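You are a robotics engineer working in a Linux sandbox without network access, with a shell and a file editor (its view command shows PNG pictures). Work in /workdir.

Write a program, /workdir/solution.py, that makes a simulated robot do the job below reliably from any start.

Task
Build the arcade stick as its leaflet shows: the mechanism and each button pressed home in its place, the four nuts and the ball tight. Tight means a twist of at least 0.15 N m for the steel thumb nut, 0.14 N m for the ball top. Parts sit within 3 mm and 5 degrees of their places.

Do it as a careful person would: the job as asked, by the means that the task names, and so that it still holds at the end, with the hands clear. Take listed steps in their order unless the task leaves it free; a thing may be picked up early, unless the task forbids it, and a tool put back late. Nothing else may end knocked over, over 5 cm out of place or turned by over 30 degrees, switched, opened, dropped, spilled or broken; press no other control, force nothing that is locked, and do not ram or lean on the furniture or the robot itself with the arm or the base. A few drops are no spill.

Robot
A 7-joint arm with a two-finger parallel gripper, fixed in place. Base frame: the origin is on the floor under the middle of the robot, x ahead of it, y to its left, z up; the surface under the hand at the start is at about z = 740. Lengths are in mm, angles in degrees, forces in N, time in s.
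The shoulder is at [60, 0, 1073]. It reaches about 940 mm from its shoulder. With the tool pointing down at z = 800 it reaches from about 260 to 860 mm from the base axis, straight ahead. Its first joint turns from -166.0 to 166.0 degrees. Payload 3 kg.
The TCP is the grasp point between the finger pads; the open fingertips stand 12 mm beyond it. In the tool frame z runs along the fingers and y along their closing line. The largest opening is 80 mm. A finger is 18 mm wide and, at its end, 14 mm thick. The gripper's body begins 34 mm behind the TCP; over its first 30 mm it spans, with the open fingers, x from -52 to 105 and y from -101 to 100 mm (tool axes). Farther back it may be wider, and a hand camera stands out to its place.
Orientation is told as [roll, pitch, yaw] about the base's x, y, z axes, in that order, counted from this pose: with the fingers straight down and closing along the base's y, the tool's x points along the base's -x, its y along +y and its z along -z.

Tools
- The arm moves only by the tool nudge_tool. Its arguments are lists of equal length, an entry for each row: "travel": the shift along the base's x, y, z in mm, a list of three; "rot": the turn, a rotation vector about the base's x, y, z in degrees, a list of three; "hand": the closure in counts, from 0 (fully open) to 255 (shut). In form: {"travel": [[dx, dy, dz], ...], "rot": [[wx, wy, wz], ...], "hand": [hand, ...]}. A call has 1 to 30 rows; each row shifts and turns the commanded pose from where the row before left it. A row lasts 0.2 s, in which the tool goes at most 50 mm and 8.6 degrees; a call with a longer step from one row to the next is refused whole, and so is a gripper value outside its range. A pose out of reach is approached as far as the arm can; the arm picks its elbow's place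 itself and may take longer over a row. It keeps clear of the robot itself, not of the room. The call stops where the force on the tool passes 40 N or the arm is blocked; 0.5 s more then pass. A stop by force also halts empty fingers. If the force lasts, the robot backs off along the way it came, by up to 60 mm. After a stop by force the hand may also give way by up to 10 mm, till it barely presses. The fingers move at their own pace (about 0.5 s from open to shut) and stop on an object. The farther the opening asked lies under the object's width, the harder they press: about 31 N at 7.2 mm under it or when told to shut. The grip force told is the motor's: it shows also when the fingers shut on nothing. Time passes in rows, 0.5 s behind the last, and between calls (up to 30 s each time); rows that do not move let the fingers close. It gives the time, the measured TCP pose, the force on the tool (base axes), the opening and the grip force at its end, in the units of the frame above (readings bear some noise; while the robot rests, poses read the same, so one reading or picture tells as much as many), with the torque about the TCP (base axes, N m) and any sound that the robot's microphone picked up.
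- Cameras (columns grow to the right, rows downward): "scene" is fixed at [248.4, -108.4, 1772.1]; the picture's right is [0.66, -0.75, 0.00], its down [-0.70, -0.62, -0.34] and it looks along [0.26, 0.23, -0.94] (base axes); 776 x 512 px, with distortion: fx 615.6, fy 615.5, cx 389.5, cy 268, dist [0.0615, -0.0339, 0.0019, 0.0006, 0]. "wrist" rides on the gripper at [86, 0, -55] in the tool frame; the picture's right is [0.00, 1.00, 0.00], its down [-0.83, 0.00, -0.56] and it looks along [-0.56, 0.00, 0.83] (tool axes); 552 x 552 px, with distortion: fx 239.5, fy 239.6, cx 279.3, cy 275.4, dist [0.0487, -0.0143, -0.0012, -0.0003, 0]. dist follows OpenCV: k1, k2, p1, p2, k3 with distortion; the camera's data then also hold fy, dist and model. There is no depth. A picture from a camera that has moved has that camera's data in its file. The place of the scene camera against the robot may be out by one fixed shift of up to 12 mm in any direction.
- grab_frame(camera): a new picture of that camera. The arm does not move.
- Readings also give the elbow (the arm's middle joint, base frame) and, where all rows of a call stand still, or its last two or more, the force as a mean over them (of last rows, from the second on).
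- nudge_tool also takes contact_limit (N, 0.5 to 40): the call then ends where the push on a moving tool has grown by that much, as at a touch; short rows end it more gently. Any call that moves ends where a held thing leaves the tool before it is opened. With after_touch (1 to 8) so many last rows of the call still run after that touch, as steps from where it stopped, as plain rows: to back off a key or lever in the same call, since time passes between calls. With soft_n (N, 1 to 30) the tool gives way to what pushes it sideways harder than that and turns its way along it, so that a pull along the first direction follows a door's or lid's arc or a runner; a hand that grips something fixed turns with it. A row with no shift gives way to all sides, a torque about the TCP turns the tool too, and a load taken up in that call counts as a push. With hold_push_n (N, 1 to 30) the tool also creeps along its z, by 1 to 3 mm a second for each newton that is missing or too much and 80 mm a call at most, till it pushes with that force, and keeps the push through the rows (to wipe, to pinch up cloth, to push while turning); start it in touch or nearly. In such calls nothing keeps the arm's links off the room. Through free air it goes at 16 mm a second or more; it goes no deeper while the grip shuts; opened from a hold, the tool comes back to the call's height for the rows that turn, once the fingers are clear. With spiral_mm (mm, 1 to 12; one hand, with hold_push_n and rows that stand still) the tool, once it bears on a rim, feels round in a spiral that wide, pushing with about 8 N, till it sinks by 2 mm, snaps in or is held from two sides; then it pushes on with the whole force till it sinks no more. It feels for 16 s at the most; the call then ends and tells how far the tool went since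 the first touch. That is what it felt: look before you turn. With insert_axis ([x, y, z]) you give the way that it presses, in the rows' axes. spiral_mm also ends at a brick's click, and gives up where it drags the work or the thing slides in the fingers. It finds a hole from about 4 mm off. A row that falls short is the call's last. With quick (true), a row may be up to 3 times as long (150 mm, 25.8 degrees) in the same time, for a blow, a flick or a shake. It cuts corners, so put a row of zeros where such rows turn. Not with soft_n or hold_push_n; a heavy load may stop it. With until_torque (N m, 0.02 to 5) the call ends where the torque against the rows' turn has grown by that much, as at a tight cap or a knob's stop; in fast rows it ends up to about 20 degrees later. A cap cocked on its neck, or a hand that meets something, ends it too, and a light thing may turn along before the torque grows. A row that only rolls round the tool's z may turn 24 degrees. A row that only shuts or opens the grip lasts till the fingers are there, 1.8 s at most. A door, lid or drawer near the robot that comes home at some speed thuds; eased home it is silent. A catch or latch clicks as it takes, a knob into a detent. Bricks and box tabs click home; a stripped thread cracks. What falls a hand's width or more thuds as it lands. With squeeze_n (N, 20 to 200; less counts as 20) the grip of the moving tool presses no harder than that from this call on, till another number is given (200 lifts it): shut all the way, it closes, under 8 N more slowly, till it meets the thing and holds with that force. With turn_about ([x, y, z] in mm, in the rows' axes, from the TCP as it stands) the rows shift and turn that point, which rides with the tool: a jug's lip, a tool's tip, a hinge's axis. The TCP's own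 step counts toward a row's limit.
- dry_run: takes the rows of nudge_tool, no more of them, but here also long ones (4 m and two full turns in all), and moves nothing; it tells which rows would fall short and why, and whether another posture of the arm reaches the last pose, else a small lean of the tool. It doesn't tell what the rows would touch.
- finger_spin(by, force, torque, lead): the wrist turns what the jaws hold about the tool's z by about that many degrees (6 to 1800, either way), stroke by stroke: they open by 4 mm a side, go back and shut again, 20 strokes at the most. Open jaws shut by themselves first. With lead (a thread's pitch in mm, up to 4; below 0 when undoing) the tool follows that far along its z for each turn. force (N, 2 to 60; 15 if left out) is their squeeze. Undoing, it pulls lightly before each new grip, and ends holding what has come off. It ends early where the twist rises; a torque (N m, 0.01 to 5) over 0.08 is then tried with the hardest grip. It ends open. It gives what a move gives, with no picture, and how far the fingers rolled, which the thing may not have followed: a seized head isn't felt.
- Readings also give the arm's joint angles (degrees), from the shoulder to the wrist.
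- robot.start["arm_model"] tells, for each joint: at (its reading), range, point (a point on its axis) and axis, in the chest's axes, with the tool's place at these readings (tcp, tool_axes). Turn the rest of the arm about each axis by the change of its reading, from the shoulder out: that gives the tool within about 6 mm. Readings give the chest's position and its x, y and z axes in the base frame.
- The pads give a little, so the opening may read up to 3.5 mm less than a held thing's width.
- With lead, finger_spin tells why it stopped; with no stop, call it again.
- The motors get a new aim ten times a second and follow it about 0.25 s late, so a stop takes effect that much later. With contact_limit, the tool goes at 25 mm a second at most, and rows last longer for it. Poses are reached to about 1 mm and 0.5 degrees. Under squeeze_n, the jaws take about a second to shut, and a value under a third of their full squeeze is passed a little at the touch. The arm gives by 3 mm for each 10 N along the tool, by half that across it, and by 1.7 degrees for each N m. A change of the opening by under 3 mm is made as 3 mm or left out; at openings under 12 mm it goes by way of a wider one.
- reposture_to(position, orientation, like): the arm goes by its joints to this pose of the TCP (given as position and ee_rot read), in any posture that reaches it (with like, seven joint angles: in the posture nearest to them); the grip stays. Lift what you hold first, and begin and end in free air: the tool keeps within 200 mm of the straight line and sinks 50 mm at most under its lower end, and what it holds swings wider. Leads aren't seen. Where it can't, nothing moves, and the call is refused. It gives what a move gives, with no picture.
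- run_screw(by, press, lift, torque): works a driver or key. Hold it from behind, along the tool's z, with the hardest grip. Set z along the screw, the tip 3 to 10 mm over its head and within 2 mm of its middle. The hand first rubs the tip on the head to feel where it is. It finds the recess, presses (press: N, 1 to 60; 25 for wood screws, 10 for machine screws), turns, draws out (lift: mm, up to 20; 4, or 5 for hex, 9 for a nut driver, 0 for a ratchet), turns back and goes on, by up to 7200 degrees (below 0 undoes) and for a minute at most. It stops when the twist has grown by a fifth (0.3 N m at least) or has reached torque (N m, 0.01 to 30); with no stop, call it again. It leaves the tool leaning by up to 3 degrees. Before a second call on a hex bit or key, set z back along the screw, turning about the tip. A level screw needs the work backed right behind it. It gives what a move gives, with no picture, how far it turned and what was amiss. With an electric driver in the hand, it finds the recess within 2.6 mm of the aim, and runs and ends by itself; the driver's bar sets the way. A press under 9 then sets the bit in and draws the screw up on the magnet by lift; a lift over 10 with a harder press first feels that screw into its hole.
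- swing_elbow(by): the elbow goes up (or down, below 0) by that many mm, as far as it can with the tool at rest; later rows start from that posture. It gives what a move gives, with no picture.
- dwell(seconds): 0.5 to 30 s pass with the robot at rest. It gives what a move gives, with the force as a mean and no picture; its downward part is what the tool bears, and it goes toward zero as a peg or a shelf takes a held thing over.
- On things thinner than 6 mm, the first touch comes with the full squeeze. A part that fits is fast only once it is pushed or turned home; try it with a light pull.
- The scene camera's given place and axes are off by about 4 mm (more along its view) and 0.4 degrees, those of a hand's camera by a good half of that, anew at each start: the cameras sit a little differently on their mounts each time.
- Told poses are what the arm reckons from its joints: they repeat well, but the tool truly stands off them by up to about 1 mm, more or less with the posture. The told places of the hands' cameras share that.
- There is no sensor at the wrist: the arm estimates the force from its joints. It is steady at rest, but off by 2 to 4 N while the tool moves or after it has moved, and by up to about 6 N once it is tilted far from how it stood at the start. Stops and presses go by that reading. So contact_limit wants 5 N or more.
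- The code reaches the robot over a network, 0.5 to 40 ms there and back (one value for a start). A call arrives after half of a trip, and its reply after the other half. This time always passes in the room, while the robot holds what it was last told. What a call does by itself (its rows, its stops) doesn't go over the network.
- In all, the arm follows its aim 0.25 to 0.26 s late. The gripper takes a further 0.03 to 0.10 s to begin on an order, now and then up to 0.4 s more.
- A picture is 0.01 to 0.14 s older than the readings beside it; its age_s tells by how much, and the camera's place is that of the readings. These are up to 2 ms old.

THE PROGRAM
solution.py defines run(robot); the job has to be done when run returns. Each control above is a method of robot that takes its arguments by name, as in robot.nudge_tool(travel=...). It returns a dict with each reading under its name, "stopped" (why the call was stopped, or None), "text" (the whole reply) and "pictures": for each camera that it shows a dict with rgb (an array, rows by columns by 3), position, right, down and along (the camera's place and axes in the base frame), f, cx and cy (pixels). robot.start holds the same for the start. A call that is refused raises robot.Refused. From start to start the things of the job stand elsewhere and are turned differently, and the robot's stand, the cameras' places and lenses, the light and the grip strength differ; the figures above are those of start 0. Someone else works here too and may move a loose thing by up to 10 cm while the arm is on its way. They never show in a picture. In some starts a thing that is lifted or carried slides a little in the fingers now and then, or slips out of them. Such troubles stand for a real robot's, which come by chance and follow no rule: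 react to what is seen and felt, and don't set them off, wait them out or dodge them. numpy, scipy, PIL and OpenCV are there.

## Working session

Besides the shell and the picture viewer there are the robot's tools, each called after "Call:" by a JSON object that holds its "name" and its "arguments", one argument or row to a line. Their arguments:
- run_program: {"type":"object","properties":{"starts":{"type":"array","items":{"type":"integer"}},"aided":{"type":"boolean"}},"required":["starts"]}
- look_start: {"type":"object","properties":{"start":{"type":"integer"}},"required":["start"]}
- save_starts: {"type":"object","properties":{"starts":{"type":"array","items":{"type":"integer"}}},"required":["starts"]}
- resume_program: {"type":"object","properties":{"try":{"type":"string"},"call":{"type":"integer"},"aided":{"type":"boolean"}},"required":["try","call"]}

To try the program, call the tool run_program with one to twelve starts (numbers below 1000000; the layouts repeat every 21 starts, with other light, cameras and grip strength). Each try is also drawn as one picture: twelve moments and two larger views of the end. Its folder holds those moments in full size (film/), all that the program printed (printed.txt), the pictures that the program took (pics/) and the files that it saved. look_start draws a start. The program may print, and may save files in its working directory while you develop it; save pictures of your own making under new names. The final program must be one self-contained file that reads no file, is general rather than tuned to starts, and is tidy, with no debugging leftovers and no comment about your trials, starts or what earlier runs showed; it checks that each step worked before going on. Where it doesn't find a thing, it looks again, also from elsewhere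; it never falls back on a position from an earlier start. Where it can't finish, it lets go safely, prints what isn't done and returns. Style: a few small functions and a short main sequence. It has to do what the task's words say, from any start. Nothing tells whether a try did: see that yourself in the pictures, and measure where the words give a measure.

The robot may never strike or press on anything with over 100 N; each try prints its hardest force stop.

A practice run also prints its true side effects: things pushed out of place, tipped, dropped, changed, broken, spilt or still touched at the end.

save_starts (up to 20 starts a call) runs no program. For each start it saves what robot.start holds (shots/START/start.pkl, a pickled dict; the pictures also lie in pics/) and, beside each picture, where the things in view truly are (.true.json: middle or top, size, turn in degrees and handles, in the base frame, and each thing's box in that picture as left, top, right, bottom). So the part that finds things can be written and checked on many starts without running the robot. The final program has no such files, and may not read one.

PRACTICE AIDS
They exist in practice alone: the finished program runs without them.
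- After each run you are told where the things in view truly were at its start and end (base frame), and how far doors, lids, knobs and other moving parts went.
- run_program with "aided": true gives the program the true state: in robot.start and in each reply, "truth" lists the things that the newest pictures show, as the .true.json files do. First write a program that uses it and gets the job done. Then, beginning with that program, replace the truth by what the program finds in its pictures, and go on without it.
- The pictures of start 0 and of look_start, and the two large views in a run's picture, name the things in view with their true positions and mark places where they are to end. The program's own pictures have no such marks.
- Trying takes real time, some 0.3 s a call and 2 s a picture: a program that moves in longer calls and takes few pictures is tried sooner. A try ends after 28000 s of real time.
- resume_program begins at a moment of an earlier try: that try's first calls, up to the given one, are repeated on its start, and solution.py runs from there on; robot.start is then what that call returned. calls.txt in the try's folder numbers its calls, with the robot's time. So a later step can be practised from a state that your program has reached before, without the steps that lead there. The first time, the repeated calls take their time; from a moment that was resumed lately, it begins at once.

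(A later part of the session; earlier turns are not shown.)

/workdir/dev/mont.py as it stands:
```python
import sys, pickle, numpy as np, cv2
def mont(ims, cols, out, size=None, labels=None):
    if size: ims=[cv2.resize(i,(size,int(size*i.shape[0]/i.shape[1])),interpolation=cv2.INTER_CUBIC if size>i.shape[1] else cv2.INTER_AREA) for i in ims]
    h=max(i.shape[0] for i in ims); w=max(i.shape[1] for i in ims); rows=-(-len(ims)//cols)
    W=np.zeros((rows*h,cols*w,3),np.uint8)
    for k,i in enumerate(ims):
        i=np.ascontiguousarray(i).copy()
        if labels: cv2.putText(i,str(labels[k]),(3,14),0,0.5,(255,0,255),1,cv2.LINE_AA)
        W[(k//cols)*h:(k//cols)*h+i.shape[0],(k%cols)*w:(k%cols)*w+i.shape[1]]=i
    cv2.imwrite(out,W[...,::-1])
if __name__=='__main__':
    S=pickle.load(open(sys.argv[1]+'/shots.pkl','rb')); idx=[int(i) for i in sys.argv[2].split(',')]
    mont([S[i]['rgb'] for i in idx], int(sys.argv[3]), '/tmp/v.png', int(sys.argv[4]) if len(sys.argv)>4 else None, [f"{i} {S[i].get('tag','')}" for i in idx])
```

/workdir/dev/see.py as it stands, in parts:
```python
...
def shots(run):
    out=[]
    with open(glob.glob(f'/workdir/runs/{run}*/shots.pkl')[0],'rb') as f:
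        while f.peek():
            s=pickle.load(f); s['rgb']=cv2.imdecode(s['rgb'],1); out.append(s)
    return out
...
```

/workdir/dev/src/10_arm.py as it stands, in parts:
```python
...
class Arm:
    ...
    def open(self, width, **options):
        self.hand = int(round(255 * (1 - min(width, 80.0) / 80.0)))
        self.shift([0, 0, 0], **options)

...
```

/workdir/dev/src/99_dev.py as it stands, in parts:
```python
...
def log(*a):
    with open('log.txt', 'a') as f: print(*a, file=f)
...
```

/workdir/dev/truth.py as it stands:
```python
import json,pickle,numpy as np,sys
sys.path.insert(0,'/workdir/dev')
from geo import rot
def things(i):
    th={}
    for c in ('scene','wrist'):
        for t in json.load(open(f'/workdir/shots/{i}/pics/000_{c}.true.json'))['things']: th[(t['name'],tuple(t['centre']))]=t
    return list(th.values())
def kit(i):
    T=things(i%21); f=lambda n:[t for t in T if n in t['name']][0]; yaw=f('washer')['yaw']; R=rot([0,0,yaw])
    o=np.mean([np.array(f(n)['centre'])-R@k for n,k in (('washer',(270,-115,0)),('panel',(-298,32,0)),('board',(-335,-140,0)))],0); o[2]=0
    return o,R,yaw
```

Call:
{"name": "run_program", "arguments": {
  "starts": [16,3,20,6,4,11,5,19],
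  "aided": true
}}

```text
start 16: the program ran to its end; ended at 1212 s after 463 calls; force stops 0; side effects: none; picture: runs/025_start16/film.png
truly, at the start (base frame, mm): encoder board middle [28.0, 601.0, 769.0], turned -45.0 degrees; control panel middle [176.0, 696.0, 777.0], turned -45.0 degrees; shaft sleeve middle [754.0, 201.0, 746.0], turned 45.0 degrees; dust washer middle [474.0, 191.0, 764.0], turned -45.0 degrees; joystick mechanism middle [121.0, 434.0, 764.0], turned 34.0 degrees; ball top middle [413.0, 269.0, 767.0], turned -72.0 degrees; steel thumb nut middle [203.0, 433.0, 756.0], turned 95.0 degrees; steel thumb nut middle [242.0, 380.0, 756.0], turned -45.0 degrees; steel thumb nut middle [281.0, 341.0, 756.0], turned -45.0 degrees; steel thumb nut middle [321.0, 301.0, 756.0], turned -45.0 degrees; arcade button middle [588.0, 228.0, 770.0], turned -45.0 degrees; arcade button middle [633.0, 378.0, 768.0], turned -100.0 degrees; arcade button middle [680.0, 230.0, 770.0], turned -45.0 degrees; arcade button middle [542.0, 274.0, 770.0], turned -45.0 degrees; arcade button middle [589.0, 320.0, 770.0], turned -45.0 degrees; arcade button middle [460.0, 103.0, 768.0], turned -168.0 degrees
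truly, at the end (base frame, mm): encoder board middle [398.0, 429.0, 770.0], turned -45.0 degrees; control panel middle [364.0, 463.0, 805.0], turned -45.0 degrees; shaft sleeve middle [754.0, 201.0, 746.0], turned 45.0 degrees; dust washer middle [474.0, 191.0, 764.0], turned -45.0 degrees; joystick mechanism middle [312.0, 509.0, 801.0], turned 135.0 degrees; ball top middle [413.0, 269.0, 767.0], turned -72.0 degrees; steel thumb nut middle [203.0, 433.0, 756.0], turned 95.0 degrees; steel thumb nut middle [232.0, 494.0, 812.0], turned 164.0 degrees; steel thumb nut middle [496.0, 431.0, 812.0], turned 122.0 degrees; steel thumb nut middle [396.0, 331.0, 812.0], turned 121.0 degrees; arcade button middle [588.0, 228.0, 770.0], turned -45.0 degrees; arcade button middle [633.0, 378.0, 768.0], turned -100.0 degrees; arcade button middle [680.0, 230.0, 770.0], turned -45.0 degrees; arcade button middle [542.0, 274.0, 770.0], turned -45.0 degrees; arcade button middle [589.0, 320.0, 770.0], turned -45.0 degrees; arcade button middle [460.0, 102.0, 768.0], turned -168.0 degrees
FAILED 6 the thumb nut could not be built in

start 3: the program ran to its end; ended at 1635 s after 539 calls; force stops 1, the hardest at 40 N; side effects: none; picture: runs/025_start3/film.png
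truly, at the start (base frame, mm): encoder board middle [28.0, 742.0, 769.0], turned -45.0 degrees; control panel middle [176.0, 838.0, 777.0], turned -45.0 degrees; shaft sleeve middle [371.0, 361.0, 771.0], turned 111.0 degrees; dust washer middle [474.0, 332.0, 764.0], turned -45.0 degrees; joystick mechanism middle [129.0, 663.0, 775.0], turned 109.0 degrees; ball top middle [801.0, 339.0, 756.0], turned 0.0 degrees; steel thumb nut middle [209.0, 582.0, 756.0], turned -70.0 degrees; steel thumb nut middle [257.0, 540.0, 756.0], turned -99.0 degrees; steel thumb nut middle [345.0, 468.0, 756.0], turned 24.0 degrees; steel thumb nut middle [321.0, 443.0, 756.0], turned -45.0 degrees; arcade button middle [588.0, 370.0, 770.0], turned -45.0 degrees; arcade button middle [549.0, 552.0, 768.0], turned 111.0 degrees; arcade button middle [571.0, 303.0, 768.0], turned -142.0 degrees; arcade button middle [542.0, 415.0, 770.0], turned -45.0 degrees; arcade button middle [589.0, 462.0, 770.0], turned -45.0 degrees; arcade button middle [430.0, 280.0, 768.0], turned -120.0 degrees
truly, at the end (base frame, mm): encoder board middle [398.0, 570.0, 770.0], turned -45.0 degrees; control panel middle [364.0, 604.0, 805.0], turned -45.0 degrees; shaft sleeve middle [371.0, 361.0, 771.0], turned 111.0 degrees; dust washer middle [474.0, 332.0, 764.0], turned -45.0 degrees; joystick mechanism middle [312.0, 650.0, 801.0], turned 135.0 degrees; ball top middle [801.0, 339.0, 756.0], turned 0.0 degrees; steel thumb nut middle [396.0, 471.0, 812.0], turned -90.0 degrees; steel thumb nut middle [232.0, 636.0, 812.0], turned 105.0 degrees; steel thumb nut middle [496.0, 572.0, 812.0], turned 171.0 degrees; steel thumb nut middle [385.0, 762.0, 756.0], turned 68.0 degrees; arcade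 button middle [588.0, 370.0, 770.0], turned -45.0 degrees; arcade button middle [549.0, 552.0, 768.0], turned 110.0 degrees; arcade button middle [571.0, 303.0, 768.0], turned -142.0 degrees; arcade button middle [542.0, 415.0, 770.0], turned -45.0 degrees; arcade button middle [589.0, 462.0, 770.0], turned -45.0 degrees; arcade button middle [430.0, 280.0, 768.0], turned -120.0 degrees
FAILED 6 the thumb nut could not be built in

start 20: the program ran to its end; ended at 2220 s after 1078 calls; force stops 0; side effects: none; picture: runs/025_start20/film.png
truly, at the start (base frame, mm): encoder board middle [28.0, 742.0, 769.0], turned -45.0 degrees; control panel middle [176.0, 838.0, 777.0], turned -45.0 degrees; shaft sleeve middle [735.0, 408.0, 771.0], turned 65.0 degrees; dust washer middle [474.0, 332.0, 764.0], turned -45.0 degrees; joystick mechanism middle [220.0, 472.0, 764.0], turned 49.0 degrees; ball top middle [404.0, 344.0, 767.0], turned 23.0 degrees; steel thumb nut middle [202.0, 561.0, 756.0], turned -45.0 degrees; steel thumb nut middle [242.0, 522.0, 756.0], turned -45.0 degrees; steel thumb nut middle [216.0, 598.0, 756.0], turned 124.0 degrees; steel thumb nut middle [321.0, 443.0, 756.0], turned -45.0 degrees; arcade button middle [602.0, 286.0, 768.0], turned 122.0 degrees; arcade button middle [678.0, 450.0, 768.0], turned 177.0 degrees; arcade button middle [680.0, 371.0, 770.0], turned -45.0 degrees; arcade button middle [502.0, 384.0, 766.0], turned -55.0 degrees; arcade button middle [589.0, 462.0, 770.0], turned -45.0 degrees; arcade button middle [547.0, 243.0, 768.0], turned 87.0 degrees
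truly, at the end (base frame, mm): control panel middle [363.0, 604.0, 805.0], turned -45.0 degrees; shaft sleeve middle [312.0, 651.0, 815.0], turned 94.0 degrees; dust washer middle [474.0, 332.0, 764.0], turned -45.0 degrees; joystick mechanism middle [312.0, 651.0, 801.0], turned 135.0 degrees; ball top middle [405.0, 344.0, 767.0], turned 23.0 degrees; steel thumb nut middle [332.0, 737.0, 812.0], turned 40.0 degrees; steel thumb nut middle [496.0, 572.0, 812.0], turned 106.0 degrees; steel thumb nut middle [232.0, 637.0, 812.0], turned -48.0 degrees; steel thumb nut middle [395.0, 472.0, 812.0], turned 117.0 degrees; arcade button middle [374.0, 607.0, 799.0], turned 128.0 degrees; arcade button middle [402.0, 528.0, 799.0], turned -169.0 degrees; arcade button middle [431.0, 556.0, 799.0], turned -34.0 degrees; arcade button middle [346.0, 579.0, 799.0], turned 71.0 degrees; arcade button middle [378.0, 558.0, 799.0], turned 150.0 degrees; arcade button middle [407.0, 586.0, 799.0], turned 124.0 degrees; start button middle [404.0, 645.0, 799.0], turned 1.0 degrees
FAILED 15 the shaft sleeve could not be built in

start 6: the program ran to its end; ended at 1743 s after 719 calls; force stops 0; side effects: none; picture: runs/025_start6/film.png
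truly, at the start (base frame, mm): encoder board middle [99.0, 672.0, 769.0], turned -45.0 degrees; control panel middle [247.0, 767.0, 777.0], turned -45.0 degrees; shaft sleeve middle [485.0, 226.0, 771.0], turned 158.0 degrees; dust washer middle [544.0, 262.0, 764.0], turned -45.0 degrees; joystick mechanism middle [222.0, 537.0, 775.0], turned -49.0 degrees; ball top middle [799.0, 391.0, 757.0], turned -12.0 degrees; steel thumb nut middle [273.0, 491.0, 756.0], turned -45.0 degrees; steel thumb nut middle [313.0, 451.0, 756.0], turned -45.0 degrees; steel thumb nut middle [352.0, 412.0, 756.0], turned -45.0 degrees; steel thumb nut middle [392.0, 372.0, 756.0], turned -45.0 degrees; arcade button middle [658.0, 299.0, 770.0], turned -45.0 degrees; arcade button middle [489.0, 646.0, 768.0], turned -38.0 degrees; arcade button middle [750.0, 301.0, 770.0], turned -45.0 degrees; arcade button middle [613.0, 344.0, 770.0], turned -45.0 degrees; arcade button middle [660.0, 391.0, 770.0], turned -45.0 degrees; arcade button middle [555.0, 169.0, 768.0], turned 116.0 degrees
truly, at the end (base frame, mm): encoder board middle [468.0, 500.0, 770.0], turned -45.0 degrees; control panel middle [434.0, 534.0, 805.0], turned -45.0 degrees; shaft sleeve middle [485.0, 226.0, 771.0], turned 158.0 degrees; dust washer middle [545.0, 262.0, 764.0], turned -45.0 degrees; joystick mechanism middle [382.0, 580.0, 801.0], turned 135.0 degrees; ball top middle [799.0, 391.0, 756.0], turned -11.0 degrees; steel thumb nut middle [466.0, 401.0, 812.0], turned 110.0 degrees; steel thumb nut middle [302.0, 565.0, 812.0], turned 158.0 degrees; steel thumb nut middle [403.0, 666.0, 812.0], turned 140.0 degrees; steel thumb nut middle [567.0, 502.0, 812.0], turned 121.0 degrees; arcade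 button middle [446.0, 536.0, 799.0], turned -30.0 degrees; arcade button middle [489.0, 646.0, 768.0], turned -38.0 degrees; arcade button middle [750.0, 300.0, 770.0], turned -45.0 degrees; arcade button middle [417.0, 508.0, 799.0], turned -35.0 degrees; arcade button middle [450.0, 487.0, 799.0], turned -32.0 degrees; arcade button middle [474.0, 457.0, 799.0], turned 146.0 degrees
FAILED 11 the yellow button could not be built in

start 4: the program ran to its end; ended at 2475 s after 1103 calls; force stops 0; side effects: none; picture: runs/025_start4/film.png
truly, at the start (base frame, mm): encoder board middle [134.0, 707.0, 769.0], turned -45.0 degrees; control panel middle [282.0, 803.0, 777.0], turned -45.0 degrees; shaft sleeve middle [651.0, 156.0, 771.0], turned 19.0 degrees; dust washer middle [580.0, 297.0, 764.0], turned -45.0 degrees; joystick mechanism middle [166.0, 592.0, 775.0], turned -136.0 degrees; ball top middle [677.0, 245.0, 767.0], turned 26.0 degrees; steel thumb nut middle [325.0, 556.0, 756.0], turned -165.0 degrees; steel thumb nut middle [348.0, 486.0, 756.0], turned -45.0 degrees; steel thumb nut middle [380.0, 461.0, 756.0], turned 51.0 degrees; steel thumb nut middle [436.0, 423.0, 756.0], turned -123.0 degrees; arcade button middle [694.0, 334.0, 770.0], turned -45.0 degrees; arcade button middle [781.0, 442.0, 768.0], turned -148.0 degrees; arcade button middle [786.0, 336.0, 770.0], turned -45.0 degrees; arcade button middle [648.0, 380.0, 770.0], turned -45.0 degrees; arcade button middle [695.0, 426.0, 770.0], turned -45.0 degrees; arcade button middle [779.0, 165.0, 757.0], turned -146.0 degrees
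truly, at the end (base frame, mm): control panel middle [470.0, 569.0, 805.0], turned -45.0 degrees; shaft sleeve middle [417.0, 614.0, 815.0], turned 65.0 degrees; dust washer middle [580.0, 297.0, 764.0], turned -45.0 degrees; joystick mechanism middle [417.0, 615.0, 801.0], turned 135.0 degrees; ball top middle [678.0, 245.0, 767.0], turned 26.0 degrees; steel thumb nut middle [502.0, 436.0, 812.0], turned 2.0 degrees; steel thumb nut middle [437.0, 700.0, 812.0], turned 73.0 degrees; steel thumb nut middle [337.0, 599.0, 812.0], turned -128.0 degrees; steel thumb nut middle [602.0, 537.0, 812.0], turned -134.0 degrees; arcade button middle [481.0, 572.0, 799.0], turned -34.0 degrees; arcade button middle [509.0, 492.0, 799.0], turned -43.0 degrees; arcade button middle [538.0, 521.0, 799.0], turned -34.0 degrees; arcade button middle [453.0, 543.0, 799.0], turned -34.0 degrees; arcade button middle [485.0, 522.0, 799.0], turned -36.0 degrees; arcade button middle [514.0, 550.0, 799.0], turned -14.0 degrees; start button middle [538.0, 583.0, 799.0], turned -31.0 degrees
FAILED 15 the shaft sleeve could not be built in

start 11: the program ran to its end; ended at 106 s after 52 calls; force stops 2, the hardest at 40 N; side effects: as joystick is still touched; picture: runs/025_start11/film.png
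truly, at the start (base frame, mm): encoder board middle [64.0, 707.0, 769.0], turned -45.0 degrees; control panel middle [211.0, 803.0, 777.0], turned -45.0 degrees; shaft sleeve middle [770.0, 363.0, 771.0], turned 60.0 degrees; dust washer middle [509.0, 297.0, 764.0], turned -45.0 degrees; joystick mechanism middle [150.0, 625.0, 775.0], turned 150.0 degrees; ball top middle [431.0, 274.0, 767.0], turned -96.0 degrees; steel thumb nut middle [238.0, 526.0, 756.0], turned -45.0 degrees; steel thumb nut middle [292.0, 470.0, 756.0], turned -4.0 degrees; steel thumb nut middle [327.0, 447.0, 756.0], turned 145.0 degrees; steel thumb nut middle [358.0, 427.0, 756.0], turned 33.0 degrees; arcade button middle [623.0, 334.0, 770.0], turned -45.0 degrees; arcade button middle [765.0, 496.0, 757.0], turned -121.0 degrees; arcade button middle [715.0, 336.0, 770.0], turned -45.0 degrees; arcade button middle [578.0, 380.0, 770.0], turned -45.0 degrees; arcade button middle [557.0, 324.0, 768.0], turned -53.0 degrees; arcade button middle [447.0, 372.0, 768.0], turned 69.0 degrees
truly, at the end (base frame, mm): encoder board middle [64.0, 707.0, 769.0], turned -45.0 degrees; control panel middle [211.0, 803.0, 777.0], turned -45.0 degrees; shaft sleeve middle [770.0, 363.0, 771.0], turned 60.0 degrees; dust washer middle [509.0, 297.0, 764.0], turned -45.0 degrees; joystick mechanism middle [117.0, 586.0, 793.0], turned 67.0 degrees; steel thumb nut middle [238.0, 526.0, 756.0], turned -45.0 degrees; steel thumb nut middle [292.0, 470.0, 756.0], turned -4.0 degrees; steel thumb nut middle [327.0, 447.0, 756.0], turned 145.0 degrees; steel thumb nut middle [358.0, 427.0, 756.0], turned 33.0 degrees; arcade button middle [623.0, 334.0, 770.0], turned -45.0 degrees; arcade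 button middle [765.0, 496.0, 757.0], turned -121.0 degrees; arcade button middle [715.0, 336.0, 770.0], turned -45.0 degrees; arcade button middle [578.0, 380.0, 770.0], turned -45.0 degrees; arcade button middle [557.0, 324.0, 768.0], turned -53.0 degrees; arcade button middle [447.0, 372.0, 768.0], turned 69.0 degrees; start button middle [670.0, 381.0, 770.0], turned -45.0 degrees
FAILED 0 a move was stopped: stopped in row 2: the force on the tool passed its limit at 40 N (the readings are from after the stop); the commanded pose is now the measured one

start 5: the program ran to its end; ended at 371 s after 164 calls; force stops 0; side effects: none; picture: runs/025_start5/film.png
truly, at the start (base frame, mm): encoder board middle [64.0, 636.0, 769.0], turned -45.0 degrees; control panel middle [211.0, 732.0, 777.0], turned -45.0 degrees; shaft sleeve middle [720.0, 177.0, 760.0], turned 62.0 degrees; dust washer middle [509.0, 226.0, 764.0], turned -45.0 degrees; joystick mechanism middle [159.0, 527.0, 775.0], turned -142.0 degrees; ball top middle [600.0, 83.0, 767.0], turned -82.0 degrees; steel thumb nut middle [238.0, 455.0, 756.0], turned -45.0 degrees; steel thumb nut middle [277.0, 416.0, 756.0], turned -45.0 degrees; steel thumb nut middle [317.0, 376.0, 756.0], turned -45.0 degrees; steel thumb nut middle [356.0, 337.0, 756.0], turned -45.0 degrees; arcade button middle [580.0, 233.0, 766.0], turned 119.0 degrees; arcade button middle [443.0, 629.0, 768.0], turned 143.0 degrees; arcade button middle [715.0, 265.0, 770.0], turned -45.0 degrees; arcade button middle [578.0, 309.0, 770.0], turned -45.0 degrees; arcade button middle [624.0, 356.0, 770.0], turned -45.0 degrees; arcade button middle [451.0, 313.0, 768.0], turned -169.0 degrees
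truly, at the end (base frame, mm): encoder board middle [64.0, 636.0, 769.0], turned -45.0 degrees; control panel middle [211.0, 732.0, 777.0], turned -45.0 degrees; shaft sleeve middle [720.0, 177.0, 760.0], turned 62.0 degrees; dust washer middle [509.0, 226.0, 764.0], turned -45.0 degrees; joystick mechanism middle [159.0, 527.0, 775.0], turned -142.0 degrees; ball top middle [600.0, 83.0, 767.0], turned -82.0 degrees; steel thumb nut middle [238.0, 455.0, 756.0], turned -45.0 degrees; steel thumb nut middle [277.0, 416.0, 756.0], turned -45.0 degrees; steel thumb nut middle [317.0, 376.0, 756.0], turned -45.0 degrees; steel thumb nut middle [356.0, 337.0, 756.0], turned -45.0 degrees; arcade button middle [580.0, 233.0, 766.0], turned 119.0 degrees; arcade button middle [443.0, 629.0, 768.0], turned 143.0 degrees; arcade button middle [715.0, 265.0, 770.0], turned -45.0 degrees; arcade button middle [578.0, 309.0, 770.0], turned -45.0 degrees; arcade button middle [624.0, 356.0, 770.0], turned -45.0 degrees; arcade button middle [451.0, 313.0, 768.0], turned -169.0 degrees
FAILED 0 the joystick mechanism could not be built in

start 19: the program ran to its end; ended at 2052 s after 883 calls; force stops 0; side effects: none; picture: runs/025_start19/film.png
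truly, at the start (base frame, mm): encoder board middle [445.0, 505.0, 769.0], turned -90.0 degrees; control panel middle [617.0, 468.0, 777.0], turned -90.0 degrees; shaft sleeve middle [699.0, -211.0, 771.0], turned -103.0 degrees; dust washer middle [470.0, -100.0, 764.0], turned -90.0 degrees; joystick mechanism middle [446.0, 341.0, 775.0], turned -172.0 degrees; ball top middle [561.0, -324.0, 757.0], turned 82.0 degrees; steel thumb nut middle [440.0, 254.0, 756.0], turned -90.0 degrees; steel thumb nut middle [440.0, 198.0, 756.0], turned -90.0 degrees; steel thumb nut middle [440.0, 142.0, 756.0], turned -90.0 degrees; steel thumb nut middle [440.0, 86.0, 756.0], turned -90.0 degrees; arcade button middle [577.0, -154.0, 770.0], turned -90.0 degrees; arcade button middle [713.0, 82.0, 768.0], turned 111.0 degrees; arcade button middle [643.0, -218.0, 770.0], turned -90.0 degrees; arcade button middle [577.0, -90.0, 770.0], turned -90.0 degrees; arcade button middle [526.0, -86.0, 768.0], turned -6.0 degrees; arcade button middle [419.0, 16.0, 768.0], turned 157.0 degrees
truly, at the end (base frame, mm): control panel middle [584.0, 170.0, 805.0], turned -90.0 degrees; shaft sleeve middle [579.0, 240.0, 815.0], turned -58.0 degrees; dust washer middle [580.0, 240.0, 808.0], turned -60.0 degrees; ball top middle [580.0, 240.0, 853.0], turned -42.0 degrees; steel thumb nut middle [655.0, 286.0, 812.0], turned 107.0 degrees; steel thumb nut middle [514.0, 53.0, 812.0], turned 78.0 degrees; steel thumb nut middle [513.0, 285.0, 812.0], turned 128.0 degrees; steel thumb nut middle [656.0, 54.0, 812.0], turned 77.0 degrees; arcade button middle [594.0, 164.0, 799.0], turned -60.0 degrees; arcade button middle [558.0, 88.0, 799.0], turned 168.0 degrees; arcade button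 middle [598.0, 88.0, 799.0], turned -56.0 degrees; arcade button middle [554.0, 164.0, 799.0], turned -58.0 degrees; arcade button middle [562.0, 126.0, 799.0], turned 13.0 degrees; arcade button middle [602.0, 126.0, 799.0], turned 172.0 degrees; start button middle [642.0, 170.0, 799.0], turned -13.0 degrees; start button middle [642.0, 132.0, 799.0], turned -55.0 degrees
```

```bash
cd /workdir; cat > dev/why.sh <<'E'
#!/bin/bash
# usage: why.sh RUN  -> troubles of all starts of a run
cd /workdir; for d in runs/$1_start*; do echo "== $d $(grep '^step' $d/log.txt | tail -1 | cut -c1-80)"; grep -E '^step|TROUBLE|NOT HOME|missing \[.+\]|pop|crack|thud' $d/log.txt | awk '/^step/{s=$2;next}{print s": "$0}' | cut -c1-${2:-130} | awk '{k=$0; gsub(/[-0-9. ]+/,"",k); if(k!=p)print; p=k}' | head -${3:-12}; done
E
chmod +x dev/why.sh; dev/why.sh 025
```

```text
== runs/025_start11 step 0 joystick mechanism call 33 t 52.4 wall 19:47:41 cpu 27
0:   TROUBLE a move was stopped: stopped in row 1: the force on the tool passed its limit at 40 N (the readings are from after the
== runs/025_start16 step 6 thumb nut call 361 t 1008.0 wall 20:03:05 cpu 50
4:   TROUBLE the thumb nut is no longer there [ -93.5 -134.3   45.4    0.    -0.1  255.1]  30.5
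4:   NOT HOME False
6:   TROUBLE the thumb nut is no longer there [ -93.3 -134.9   46.1    0.2   -0.1  255.2]  30.5
6:   NOT HOME False
6:   TROUBLE the thumb nut is no longer there [ -93.5 -134.2   45.5    0.     0.1  255. ]  32.2
6:   NOT HOME False
6:   TROUBLE the thumb nut is no longer there [ -93.1 -134.5   46.    -0.1    0.   255. ]  32.5
6:   NOT HOME False
6:   TROUBLE the thumb nut is no longer there [ -93.8 -134.6   45.9    0.     0.   254.9]  31.4
6:   NOT HOME False
== runs/025_start19 step 17 ball top call 773 t 1799.3 wall 20:12:32 cpu 51
17:    ~ finger_spin ['heard: pop']
17:    spin [-69.3  -3.9 116.8] heard: pop | fingers rolled: 1070.0 | strokes: 7 | stopped: it has come off its thread and is stil
17:    ~ finger_spin ['heard: pop']
17:    last [-69.9  -4.  114.8] heard: pop | fingers rolled: 0.0 | strokes: 1 | stopped: it has come off its thread and is still h
17:   NOT HOME True
== runs/025_start20 step 15 shaft sleeve call 912 t 1912.4 wall 20:13:17 cpu 75
4:   TROUBLE the thumb nut is no longer there [ -83.7 -144.4   46.1    0.     0.    90.1]  33.0
4:   NOT HOME False
15:   NOT HOME True
15: stock 2 missing ['shaft sleeve']
15:   TROUBLE no shaft sleeve was found [330.3   0.2 230.1   0.    0.  166.8]  22.5
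15:   NOT HOME False
15:   TROUBLE there is no way to take the shaft sleeve [102.4 103.7 113.6   0.    0.  185. ]  79.8
15:   NOT HOME False
15:   TROUBLE there is no way to take the shaft sleeve [103.4 105.  128.4   0.2   0.  185. ]  79.8
15:   NOT HOME False
== runs/025_start3 step 6 thumb nut call 347 t 1242.7 wall 20:09:02 cpu 39
6:   NOT HOME True
6: stock 11 missing ['thumb nut']
6:   TROUBLE no thumb nut was found [330.   -0.1 230.9   0.1  -0.2 -13. ]  32.2
6:   NOT HOME False
6:   TROUBLE the thumb nut is no longer there [ 37.9 -80.1 110.8   0.1   0.   68.2]  31.9
6:   NOT HOME False
6:   TROUBLE the thumb nut is no longer there [ 50.6 -80.8 111.    0.    0.1  67.6]  32.5
6:   NOT HOME False
== runs/025_start4 step 15 shaft sleeve call 892 t 2074.6 wall 20:18:01 cpu 69
6:   TROUBLE the thumb nut is no longer there [ -33.7 -146.6   57.3  -16.2    0.2  194.4]  32.9
6:   NOT HOME False
15:   NOT HOME True
15: stock 2 missing ['shaft sleeve']
15:   TROUBLE no shaft sleeve was found [330.6  -0.1 230.6  -0.1  -0.1 160.6]  22.6
15:   NOT HOME False
15: stock 2 missing ['shaft sleeve']
15:   TROUBLE there is no way to take the shaft sleeve [ 86.7  87.  113.4   0.   -0.1  -0.9]  79.6
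15:   NOT HOME False
15:   TROUBLE there is no way to take the shaft sleeve [ 90.   89.4 113.4  -0.1  -0.2  -1.2]  79.6
15:   NOT HOME False
== runs/025_start5 step 0 joystick mechanism call 33 t 51.6 wall 19:47:27 cpu 29
0:   TROUBLE the fingers missed the joystick mechanism [-192.1 -163.3   57.4   -0.3  -32.2   84. ]  0.0
0:   NOT HOME False
0:   TROUBLE the fingers missed the joystick mechanism [-192.5 -163.5   66.8    0.1  -31.9   84.4]  0.0
0:   NOT HOME False
0:   TROUBLE the fingers missed the joystick mechanism [-191.8 -163.1   55.4   -0.1  -32.    83.6]  0.0
0:   NOT HOME False
0:   TROUBLE the fingers missed the joystick mechanism [-192.5 -163.8   66.2   -0.1  -32.    84.3]  0.0
0:   NOT HOME False
== runs/025_start6 step 11 yellow button call 573 t 1447.9 wall 20:08:39 cpu 51
9:   TROUBLE the yellow button is no longer there [-40.7 118.5  72.8   0.    0.2  89.8]  44.4
9:   NOT HOME False
9: stock 8 missing ['yellow button']
11:   TROUBLE the yellow button is no longer there [-41.2 118.2  66.8  -0.1  -0.2  90. ]  44.9
11:   NOT HOME False
11: stock 6 missing ['yellow button']
11:   TROUBLE the yellow button is no longer there [-40.3 118.3  65.4  -0.1  -0.1  90.1]  44.9
11:   NOT HOME False
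11: stock 6 missing ['yellow button']
11:   TROUBLE the yellow button is no longer there [-40.8 118.1  64.8  -0.1   0.   90. ]  44.9
11:   NOT HOME False
11:   TROUBLE the yellow button is no longer there [-40.6 117.9  67.2  -0.1  -0.1  89.9]  44.9
```

```bash
cd /workdir; echo 11; cut -c1-200 runs/025_start11/log.txt | head -9; tail -12 runs/025_start11/calls.log | cut -c1-210; echo 5; cut -c1-200 runs/025_start5/log.txt | head -8;  sed -n '28,42p' runs/025_start5/calls.log | cut -c1-210
```

```text
11
kit [399.1 569.1 740. ] -44.96 [1.98, 3.32, -1.96, 0.15, -0.03, -0.08]
stock 18 missing []
step 0 joystick mechanism call 33 t 52.4 wall 19:47:41 cpu 27
  examine joystick mechanism 0.71 2 [-174.6 -124.7   39.5] T96.4 az-164 yaw-74.0 [1.8 0.5 1.4]
  take joystick mechanism [-174.7 -124.8   40.1] T95.0 az-164 yaw-74.4 [-229.4 -140.1   35.1    0.    36.  -164.3]
   poised 0.66 [-0.7 -1.3  0. ]
   taken 0.51 [-1.   0.6  1.1] [ 0.  -1.7  0.5] w 8.4 true [-1.7 -0.7  0.4] T94/95
   set down 95 [-210.4 -189.1   33.1   -0.7   35.8  255.1]
  TROUBLE a move was stopped: stopped in row 1: the force on the tool passed its limit at 40 N (the readings are from after the stop); the commanded pose is now the measured one [-211.5 -189.4   89.3 
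38 88.4 repos 0  [-191.8 -129.4  123.6] [-0.2, -0.1, 164.4] w 80.0 F [-1.6  0.4  0.6] M [-0.06, 0.05, 0.11] 
40 90.3 nudge 1 {'squeeze_n': 200} [-191.9 -129.5  123.5] [-0.2, -0.1, 164.4] w 29.0 F [-1.6  0.4  0.6] M [-0.06, 0.05, 0.11] 
41 92.2 nudge 7  [-229.6 -140.1  123.9] [0.0, 36.2, 150.7] w 29.0 F [ 0.2 -0.8 -2. ] M [-0.03, -0.18, 0.0] 
42 93.0 nudge 1  [-229.4 -140.    89.7] [0.1, 35.9, 150.6] w 29.0 F [-0.3 -0.6 -1.9] M [-0.15, -0.15, -0.08] 
44 96.8 nudge 16 {'contact_limit': 8} [-229.2 -139.9   35.7] [0.1, 35.8, 150.7] w 29.0 F [ 0.   0.6 -0.9] M [-0.14, 0.12, 0.03] 
45 97.8 nudge 1 {'squeeze_n': 200.0} [-229.4 -140.    35.6] [0.1, 35.7, 150.6] w 8.4 F [-0.4  0.6 -1.1] M [-0.06, 0.17, 0.02] 
47 99.2 nudge 4 {'contact_limit': 20} [-229.4 -140.    51. ] [0.1, 36.0, 150.7] w 8.4 F [-0.2  0.5 -3. ] M [0.14, -0.01, -0.21] 
48 102.2 nudge 11  [-211.1 -189.8   91.5] [-0.8, 35.9, -149.9] w 8.4 F [-3.4 -0.7  0.7] M [0.07, -0.11, 0.15] 
49 103.0 nudge 1  [-211.5 -189.4   89.3] [-0.7, 36.0, -149.9] w 8.4 F [-0.9 -3.1  5.2] M [-0.21, -0.13, 0.05] stopped in row 1: the force on the tool passed its limit at 40 N (the readings are from af
50 103.9 nudge 1  [-211.9 -189.   108.8] [-0.9, 36.0, -150.1] w 8.4 F [-0.8 -0.8 -2.5] M [-0.1, 0.03, -0.07] 
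51 104.8 nudge 1  [-210.4 -189.2  108.9] [-0.9, 36.0, -150.1] w 8.4 F [-0.9 -2.  -2.5] M [-0.03, 0.05, 0.04] 
52 105.8 nudge 2  [-211.9 -188.9   87. ] [-0.6, 35.6, -150.3] w 8.4 F [-0.7  0.  -2.9] M [0.07, 0.08, -0.03] stopped in row 2: the force on the tool passed its limit at 40 N (the readings are from af
5
kit [400. 498. 740.] -44.75 [-0.46, 0.33, -3.44, -0.15, 0.05, -0.07]
stock 18 missing []
step 0 joystick mechanism call 33 t 51.6 wall 19:47:27 cpu 29
  examine joystick mechanism 0.73 2 [-186.8 -107.4   38.1] T95.0 az-96 yaw-5.7 [-1.4  0.   0.1]
  take joystick mechanism [-186.6 -107.2   37.7] T95.0 az-96 yaw-6.2 [-192.6 -163.7   32.7    0.   -32.    83.9]
   poised 0.77 [0.3 1.3 0. ]
  TROUBLE the fingers missed the joystick mechanism [-192.1 -163.3   57.4   -0.3  -32.2   84. ]  0.0
  NOT HOME False
44 100.7 nudge 16 {'contact_limit': 8} [-192.4 -163.4   62. ] [-0.3, -32.1, 39.4] w 28.7 F [-0.6 -1.6  0.5] M [-0.07, -0.19, 0.24] 
45 101.4 nudge 1  [-192.3 -163.3   61. ] [-0.2, -32.2, 39.4] w 28.7 F [-1.3 -1.5  0.5] M [-0.11, -0.2, 0.07] 
46 102.1 nudge 1  [-192.  -163.6   59.4] [-0.3, -32.2, 39.4] w 28.7 F [-1.5 -1.8  0.2] M [-0.01, -0.3, 0.22] 
47 102.9 nudge 1  [-192.1 -163.3   58.3] [-0.3, -32.2, 39.4] w 28.7 F [-1.4 -2.   0.3] M [-0.08, -0.35, 0.25] 
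48 103.6 nudge 1  [-192.2 -163.3   57.5] [-0.3, -32.2, 39.4] w 28.7 F [-1.4 -1.9  0. ] M [-0.04, -0.28, 0.22] 
49 104.3 nudge 1  [-192.1 -163.3   57.4] [-0.3, -32.2, 39.4] w 28.7 F [-1.5 -2.   0. ] M [-0.05, -0.29, 0.21] 
50 105.3 nudge 1 {'squeeze_n': 200.0} [-192.1 -163.3   57.4] [-0.3, -32.2, 39.4] w 0.0 F [-1.5 -1.9 -0.1] M [-0.04, -0.29, 0.21] 
51 106.8 nudge 5  [-192.1 -163.6   86.9] [-0.3, -32.1, 39.5] w 0.0 F [-1.3 -2.4  0.1] M [0.0, -0.39, 0.23] 
52 107.9 nudge 1  [-192.1 -163.5   86.9] [-0.3, -32.1, 39.4] w 79.6 F [-1.3 -2.3  0.3] M [0.0, -0.37, 0.24] 
53 111.7 nudge 16  [-290.5  -49.9  230.2] [0.0, 0.0, -13.5] w 79.6 F [ 1.3 -0.4  0.3] M [0.05, 0.11, 0.15] 
54 113.6 repos 0  [-290.   -49.9  230.7] [-0.2, 0.1, -13.6] w 79.6 F [-1.  -1.4  0.8] M [-0.1, -0.14, -0.08] 
56 118.6 repos 0  [-290.6  -50.2  230.7] [0.0, 0.0, 166.6] w 79.6 F [-0.1 -0.4 -0.8] M [0.11, 0.03, 0.02] 
58 121.2 nudge 9  [  0.7 -30.4 230.4] [-0.1, 0.1, 141.7] w 79.6 F [-0.4 -1.5  0.8] M [-0.09, -0.08, 0.03] 
60 126.3 repos 0  [ -0.1 -30.  230. ] [-0.1, 0.0, -38.6] w 79.6 F [-0.1 -0.8  0.9] M [-0.03, 0.0, -0.07] 
62 129.1 nudge 10  [331.3  -0.3 230.3] [0.1, 0.1, -67.3] w 79.6 F [-0.2 -0.8 -0.5] M [0.03, 0.12, 0.15] 
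```

```bash
cd /workdir; echo 19; sed -n '/^step 15/,$p' runs/025_start19/log.txt | cut -c1-260; echo 3;  sed -n '/^step 6/,/^stock/p' runs/025_start3/log.txt | cut -c1-220; grep -h -A12 '^step 15' runs/025_start{4,20}/log.txt | grep -E 'lowered|at seat|held'
```

```text
19
step 15 shaft sleeve call 698 t 1694.8 wall 20:11:21 cpu 49
  examine shaft sleeve 0.99 2 [382.2 111.9  11.1] T0.0 az136 yaw0.3 [ 0.5 -0.8  0.5]
  take shaft sleeve [382.2 111.9  10.7] T0.0 az136 yaw0.5 [382.2 111.9  48.7  -0.    0.  120. ]
   poised 0.99 [-0.8  0.6  0. ]
   taken 0.98 [-0.5 -0.1 -0.4] [ 0.4 -0.9  0. ] w 12.7 true [-0.4 -0.2 -0.1] T0/0
   held 0.91 [-0.2  1.   0.2] [-0.5  2.   0. ] w 12.7 true [-0.4 -0.1 -0.3] T1/0
   lowered -0.1 [0.3 0.1] [-1.2, -0.9, 1.9] True
  at seat 0.73 [ 0.2 -0.6  1.3] 0.5 -0.0
step 16 dust washer call 736 t 1748.9 wall 20:11:57 cpu 50
  examine dust washer 1.02 2 [ 269.3 -116.5   23.5] T0.2 az32 yaw0.0 [-0.5  1.2  0.3]
  take dust washer [ 269.3 -116.5   23. ] T0.0 az-148 yaw0.0 [ 269.3 -116.5   32.    -0.    -0.   120. ]
   poised 0.86 [-0.3  0.5  0. ]
   taken 0.85 [-0.9  0.5 -0.1] [-0.1  0.8  0. ] w 36.3 true [-0.5  0.2  0.1] T0/0
   held 0.83 [-0.3  0.4  0.2] [-0.2 -0.5  0. ] w 36.3 true [-0.5 -0.2  0.5] T0/0
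   lowered 4.0 [ 0.3 -0.4] [-1.3, -0.4, 0.5] False
  at seat 0.8 [ 0.1 -1.   0.6] 0.3 0.0
step 17 ball top call 773 t 1799.3 wall 20:12:32 cpu 51
  examine ball top 0.93 4 [493.4 -25.7   2. ] T0.0 az-101 yaw0.2 [-0.4 -1.   0.7]
   ball votes 13.4
  take ball top [492.9 -10.4  15.3] T82.1 az-88 yaw1.6 [493.4 -25.7  17.5   0.  -28.   91.9]
   poised 0.89 [0.1 0.3 0. ]
   taken 0.91 [-1.1 -0.  -0. ] [-0.  -0.5 -0.4] w 32.5 true [-1.  -0.4  0.9] T78/82
   set down 0 [ 379.7 -159.7   26.4    0.    54.1  315. ]
   held 0.96 [ 1.6  0.2 -0.8] [ 0.  -0.6  0.4] w 32.5 true [-0.8  0.   0.5] T5/0
   SLID
   touch 3.4
  examine ball top 0.98 4 [ 379.6 -159.    11.4] T0.0 az-55 yaw0.0 [-0.9  0.9 -2.7]
   ball votes 0.8
  take ball top [ 379.7 -159.    10.7] T0.0 az0 yaw0.0 [ 379.7 -159.    29.2    0.     0.   105. ]
   poised 0.94 [-0.1  0.7  0. ]
   taken 0.92 [-0.7  0.2 -0.3] [-0.   1.   0.1] w 32.5 true [-0.1 -0.4  0.1] T0/0
   held 0.93 [ 0.6  0.4 -0.8] [-0.  -0.8 -0. ] w 32.5 true [-0.8 -0.3 -0.5] T0/0
   lowered 4.3 [ 0.4 -0.1] [1.1, 0.6, 0.2] True
   ~ finger_spin ['heard: pop']
   spin [-69.3  -3.9 116.8] heard: pop | fingers rolled: 1070.0 | strokes: 7 | stopped: it has come off its thread and is still held
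   ~ nudge_tool ['heard: snap']
   ~ finger_spin ['heard: pop']
   last [-69.9  -4.  114.8] heard: pop | fingers rolled: 0.0 | strokes: 1 | stopped: it has come off its thread and is still held
   ~ nudge_tool ['heard: snap']
  at seat 0.97 [ 0.2 -0.9  2.7] 0.1 -0.2
  NOT HOME True
   spin [-70.   -4.5 117.2] fingers rolled: 352.0 | strokes: 4 | stopped: the twist at the wrist rose to the torque asked for
   last [-69.5  -3.7 114.8] fingers rolled: 2.0 | strokes: 2 | stopped: the twist at the wrist rose to the torque asked for
  at seat 0.97 [-0.1 -0.9  1.5] 0.1 0.0
3
step 6 thumb nut call 347 t 1242.7 wall 20:09:02 cpu 39
  examine thumb nut 0.93 2 [  83.5 -144.7   11.4] T0.6 az-174 yaw-0.0 [-0.8  1.2  1.4]
  take thumb nut [  83.4 -144.8   10.7] T0.0 az-174 yaw-0.0 [  83.4 -144.8   25.7   -0.    -0.    90. ]
   poised 0.96 [1.2 0.  0. ]
   taken 0.51 [-0.3 -1.  -0.5] [ 0.2 -0.2  0. ] w 19.4 true [ 0.3 -0.2 -0.8] T0/0
   held 0.93 [-0.   0.3 -0. ] [0.1 0.2 0. ] w 19.4 true [ 0.4 -0.2  0.2] T0/0
   lowered 5.7 [-0.3  0.8] [0.6, 0.3, 1.6] True
   spin [-116.3   69.5   80.6] fingers rolled: 140.0 | strokes: 2 | stopped: the grip shut on nothing
   last [-115.9   70.1   82.2] fingers rolled: 120.0 | strokes: 2
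  at seat 0.31 [1.1 2.2 8.8] 0.5 0.0
  NOT HOME True
stock 11 missing ['thumb nut']
   held 0.97 [-0.1 -0.2  0.2] [ 0.3  1.4 -0.1] w 12.5 true [-0.1  0.2 -1. ] T0/0
   lowered -0.2 [ 0.4 -1.1] [-1.1, -3.3, 3.8] True
  at seat 0.72 [ 0.6 -1.9  2.4] 0.3 0.2
   held 0.98 [-0.9  0.1  0.4] [0.  0.2 0.1] w 12.4 true [-1.7  1.2 -0.4] T0/0
   lowered -0.2 [0.1 0.1] [0.0, 0.9, 1.7] True
  at seat 0.72 [-0.5 -0.   2.5] 0.4 -0.1
```

```bash
cd /workdir; for s in 16 3 20 6 4 19; do echo "== $s"; sed -n '/^step 3/,/^step 7/p' runs/025_start$s/log.txt | grep -E 'lowered|spin|last|at seat' | sed -e 's/stopped: the twist at the wrist rose to the torque asked for/ROSE/; s/fingers rolled://; s/strokes://; s/  */ /g' | awk '/lowered/{printf "\n"} {printf "%s;", $0}' | sed -e 's/\[[-0-9. ]*, [-0-9., ]*\] True//' | cut -c1-330; echo; done; grep -h 'finge' runs/025_start16/calls.log | head -5 | cut -c1-200
```

```text
== 16

 lowered 5.5 [-0. 0.2] ; spin [-116.2 -71.1 82. ] 1090.0 | 7; spin [-115.8 -71. 80.5] 999.0 | 8 | ROSE; last [-115.8 -71.5 82.6] 120.0 | 2; at seat 0.96 [ 0.1 -0.2 0.4] 0.3 -0.0;
 lowered 5.2 [-0.1 -0.3] ; spin [116. -71.8 82.2] 1090.0 | 7; spin [116. -72.1 79.8] 970.0 | 8 | ROSE; last [116.5 -72. 82.1] 120.0 | 3; at seat 0.96 [ 0. -1.1 0.4] 0.6 -0.0;
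 lowered 4.6 [-0.4 -0.3] ; spin [116.2 70.6 83.4] 1080.0 | 7; spin [117.3 69.8 82.6] 1080.0 | 7; spin [116.6 69.7 82.9] 221.0 | 4 | ROSE; last [116.3 70.1 82.5] 120.0 | 2; at seat 0.95 [ 0.3 -1.2 0.4] 0.6 -0.0;FAILED Traceback (most recent call last):;

== 3

 lowered 5.4 [-0.4 -0.2] ; spin [-116.6 -71.7 82.8] 1090.0 | 7; spin [-116.1 -71.9 80.8] 996.0 | 8; spin [-116.1 -72.4 80.2] 683.0 | 8; spin [-115.2 -73.1 80.3] 543.0 | 7 | ROSE; last [-116.1 -72.8 81.9] 120.0 | 2; at seat 0.96 [ 0.5 -2.2 0. ] 0.7 -0.0;
 lowered 5.7 [-0.2 0.2] ; spin [116. -70.6 80.8] 1070.0 | 7; spin [116.9 -71.8 79.9] 1080.0 | 7; spin [116.5 -71.7 80.1] 676.0 | 6; spin [117.8 -72.7 80.1] 1000.0 | 7; last [115.9 -72.8 81.6] 120.0 | 3; at seat 0.96 [ 0.4 -1.6 0. ] 0.5 -0.0;
 lowered 6.9 [-0.9 -0.6] ; spin [116.1 69.8 81.5] 1050.0 | 7; spin [115.8 69.6 80.1] 900.0 | 6; spin [116.7 68.9 80.8] 422.0 | 8 | ROSE; last [116.1 69.8 82. ] 120.0 | 3; at seat 0.95 [ 0.4 -0.8 -0.7] 0.6 -0.0;
 lowered 5.7 [-0.3 0.8] ; spin [-116.3 69.5 80.6] 140.0 | 2 | stopped: the grip shut on nothing; last [-115.9 70.1 82.2] 120.0 | 2; at seat 0.31 [1.1 2.2 8.8] 0.5 0.0;FAILED Traceback (most recent call last):;

== 20

 lowered 5.2 [-0. 0.5] ; spin [-116. -70.9 84.8] 1090.0 | 7; spin [-115.9 -71.2 84.9] 930.0 | 8 | ROSE; last [-116.2 -70.5 82.3] 59.0 | 2 | ROSE; at seat 0.96 [ 0.1 -0.7 0.3] 0.8 0.0;
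 lowered 5.5 [0.2 0.3] ; spin [116. -71.7 84.2] 1070.0 | 7; spin [115.6 -71.8 84.5] 995.0 | 9 | ROSE; last [115.1 -71.7 82.4] 120.0 | 3; at seat 0.98 [-0.3 -1.5 0.3] 0.5 -0.0;
 lowered 6.1 [-0.3 -0.4] ; spin [115.9 70.4 83.1] 1050.0 | 7; spin [116.3 70.1 81.9] 982.0 | 8 | ROSE; last [116.2 70.2 82.2] 120.0 | 3; at seat 0.96 [ 0.2 -1.2 1. ] 0.6 0.0;
 lowered 5.4 [-0.3 0.4] ; spin [-115.6 71.3 83.6] 1040.0 | 7; spin [-116.3 71. 82.2] 1080.0 | 7; spin [-116. 71.2 82.5] 334.0 | 4 | ROSE; last [-116.3 70.4 82.7] 37.0 | 2 | ROSE; at seat 0.98 [-0. -0.4 0.7] 0.5 0.0;

== 6

 lowered 5.5 [-0.1 0.4] ; spin [-117.1 -70.3 82.9] 1100.0 | 7; spin [-115.9 -70.9 79.6] 981.0 | 9 | ROSE; last [-115.9 -71.2 82. ] 2.0 | 2 | ROSE; at seat 0.97 [0.3 0.1 0.6] 0.0 0.0;
 lowered 5.0 [-0.2 0.2] ; spin [116.1 -71. 83. ] 1080.0 | 7; spin [116.1 -71.2 80.8] 996.0 | 9 | ROSE; last [116.2 -71. 81.9] 1.0 | 2 | ROSE; at seat 0.9 [ 0.2 -0.3 0.2] 0.3 -0.0;
 lowered 5.1 [ 0.7 -0.4] ; spin [116.5 70.5 81.7] 1060.0 | 7; spin [116.4 70.5 79.2] 900.0 | 6; spin [116.6 69.7 79.3] 88.0 | 4 | ROSE; last [116.4 71.3 81.9] 2.0 | 2 | ROSE; at seat 0.95 [-0. -0.6 0.7] 0.7 -0.0;
 lowered 5.6 [-0.5 0.2] ; spin [-115.3 70.6 81.1] 1060.0 | 7; spin [-115. 70.4 79.5] 1070.0 | 7; spin [-115.6 70.2 79.6] 196.0 | 4 | ROSE; last [-115.7 70.5 81.9] 2.0 | 2 | ROSE; at seat 0.83 [ 0.6 -1.1 0. ] 0.3 -0.0;

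== 4

 lowered 5.7 [ 0.2 -0.1] ; spin [-116.6 -71.1 83.2] 1100.0 | 7; spin [-115.1 -71.9 80.9] 1047.0 | 8; spin [-115.6 -71.9 79.9] 585.0 | 7 | ROSE; last [-115.6 -71.5 82.5] 120.0 | 2; at seat 0.97 [ 0.4 -1. 0.6] 0.6 -0.0;
 lowered 5.1 [-0.1 -0.1] ; spin [116.3 -71.4 82.3] 1080.0 | 7; spin [116.3 -72.1 80. ] 992.0 | 8 | ROSE; last [115.6 -72.5 82.3] 120.0 | 2; at seat 0.98 [-0.1 -1.5 0.3] 1.0 -0.0;
 lowered 5.4 [ 0.1 -0.7] ; spin [116. 69.7 81. ] 1060.0 | 7; spin [117.8 68.7 79.7] 1070.0 | 7; spin [117.1 68.5 79.7] 908.0 | 7; spin [117.4 68.1 79.4] 950.0 | 6; last [116.4 69.4 81.6] 120.0 | 2; at seat 0.98 [ 1. -1.3 0.6] 0.4 -0.0;
 lowered 5.1 [ 0.1 -0.3] ; spin [-114.7 68.4 82.2] 1050.0 | 7; spin [-115.9 68.6 79.7] 1080.0 | 7; spin [-115.9 68.2 79.3] 89.0 | 3 | ROSE; last [-115.7 68.8 82.4] 120.0 | 2; at seat 0.97 [ 0.2 -2. 0.2] 1.0 -0.0;

== 19

 lowered 5.3 [-0. -0.2] ; spin [-116.1 -70.7 83.5] 1100.0 | 7; spin [-115.9 -71. 80.7] 982.0 | 8 | ROSE; last [-115.3 -72.2 81.5] 120.0 | 3; at seat 0.95 [-0.7 -0.8 -0.8] 0.7 -0.0;
 lowered 5.1 [ 0. -0.2] ; spin [116.5 -71.8 82.7] 1080.0 | 7; spin [116.3 -70.9 80.2] 978.0 | 8 | ROSE; last [115.4 -72.5 81.6] 120.0 | 3; at seat 0.99 [ 0. -1.2 0.5] 0.8 0.0;
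 lowered 5.4 [ 0.4 -0.7] ; spin [116.7 69.8 82.3] 1070.0 | 7; spin [115.9 70.7 81.1] 1080.0 | 7; spin [116.6 70.1 80.8] 780.0 | 8; spin [116.7 70. 80.8] 822.0 | 7; last [117.1 70. 82.1] 120.0 | 2; at seat 0.99 [ 1.1 -1.3 0.4] 0.3 0.0;
 lowered 5.1 [-0.3 0. ] ; spin [-115.2 70.8 82.5] 1080.0 | 7; spin [-115.1 71.3 81.3] 981.0 | 8 | ROSE; last [-115.2 70.7 82.8] 120.0 | 3; at seat 0.98 [ 1.1 -0.7 0.8] 0.4 0.0;

234 422.4 finge 0 {'by': 1800, 'force': 15, 'torque': 0.2, 'lead': 1.0} [-116.2  -71.1   82. ] [-0.1, -0.2, -55.6] w 31.4 F [-0.5 -0.8 -0.1] M [-0.05, -0.3, 0.07] 
235 498.7 finge 0 {'by': 1800, 'force': 15, 'torque': 0.2, 'lead': 1.0} [-115.8  -71.    80.5] [0.0, 0.0, 18.7] w 30.8 F [-1.3  1.  -0.7] M [-0.22, -0.25, 0.08] the twist at the wrist rose to the torq
237 515.9 finge 0 {'by': 120, 'force': 60, 'torque': 0.3} [-115.8  -71.5   82.6] [0.0, 0.0, -41.1] w 30.5 F [-1.4  1.1 -0.9] M [-0.26, -0.38, 0.25] 
302 680.4 finge 0 {'by': 1800, 'force': 15, 'torque': 0.2, 'lead': 1.0} [116.  -71.8  82.2] [-0.3, -0.2, -101.1] w 31.1 F [-0.9  0.4 -0.8] M [-0.09, -0.14, 0.05] 
303 756.8 finge 0 {'by': 1800, 'force': 15, 'torque': 0.2, 'lead': 1.0} [116.  -72.1  79.8] [-0.4, 0.2, 3.5] w 30.8 F [ 0.   1.6 -1.1] M [0.0, 0.05, 0.26] the twist at the wrist rose to the torque ask
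```

```bash
cd /workdir; python3 - <<'E'
exec(open('dev/see.py').read())
S=shots('025_start11'); ims=[s['rgb'] for s in S[-2:]]
import glob
for f in sorted(glob.glob('runs/025_start11/film/*.png'))[-4:]: ims.append(cv2.resize(cv2.imread(f)[...,::-1],(552,364)))
ims=[np.pad(i,((0,552-i.shape[0]),(0,0),(0,0))) for i in ims]
cv2.imwrite('/tmp/v.png',np.vstack([np.hstack(ims[:3]),np.hstack(ims[3:])[:364]])[...,::-1])
print(sorted(glob.glob('runs/025_start11/film/*.png'))[-4:])
E
```

```text
['runs/025_start11/film/08_80s.png', 'runs/025_start11/film/09_88s.png', 'runs/025_start11/film/10_102s.png', 'runs/025_start11/film/11_106s.png']
```

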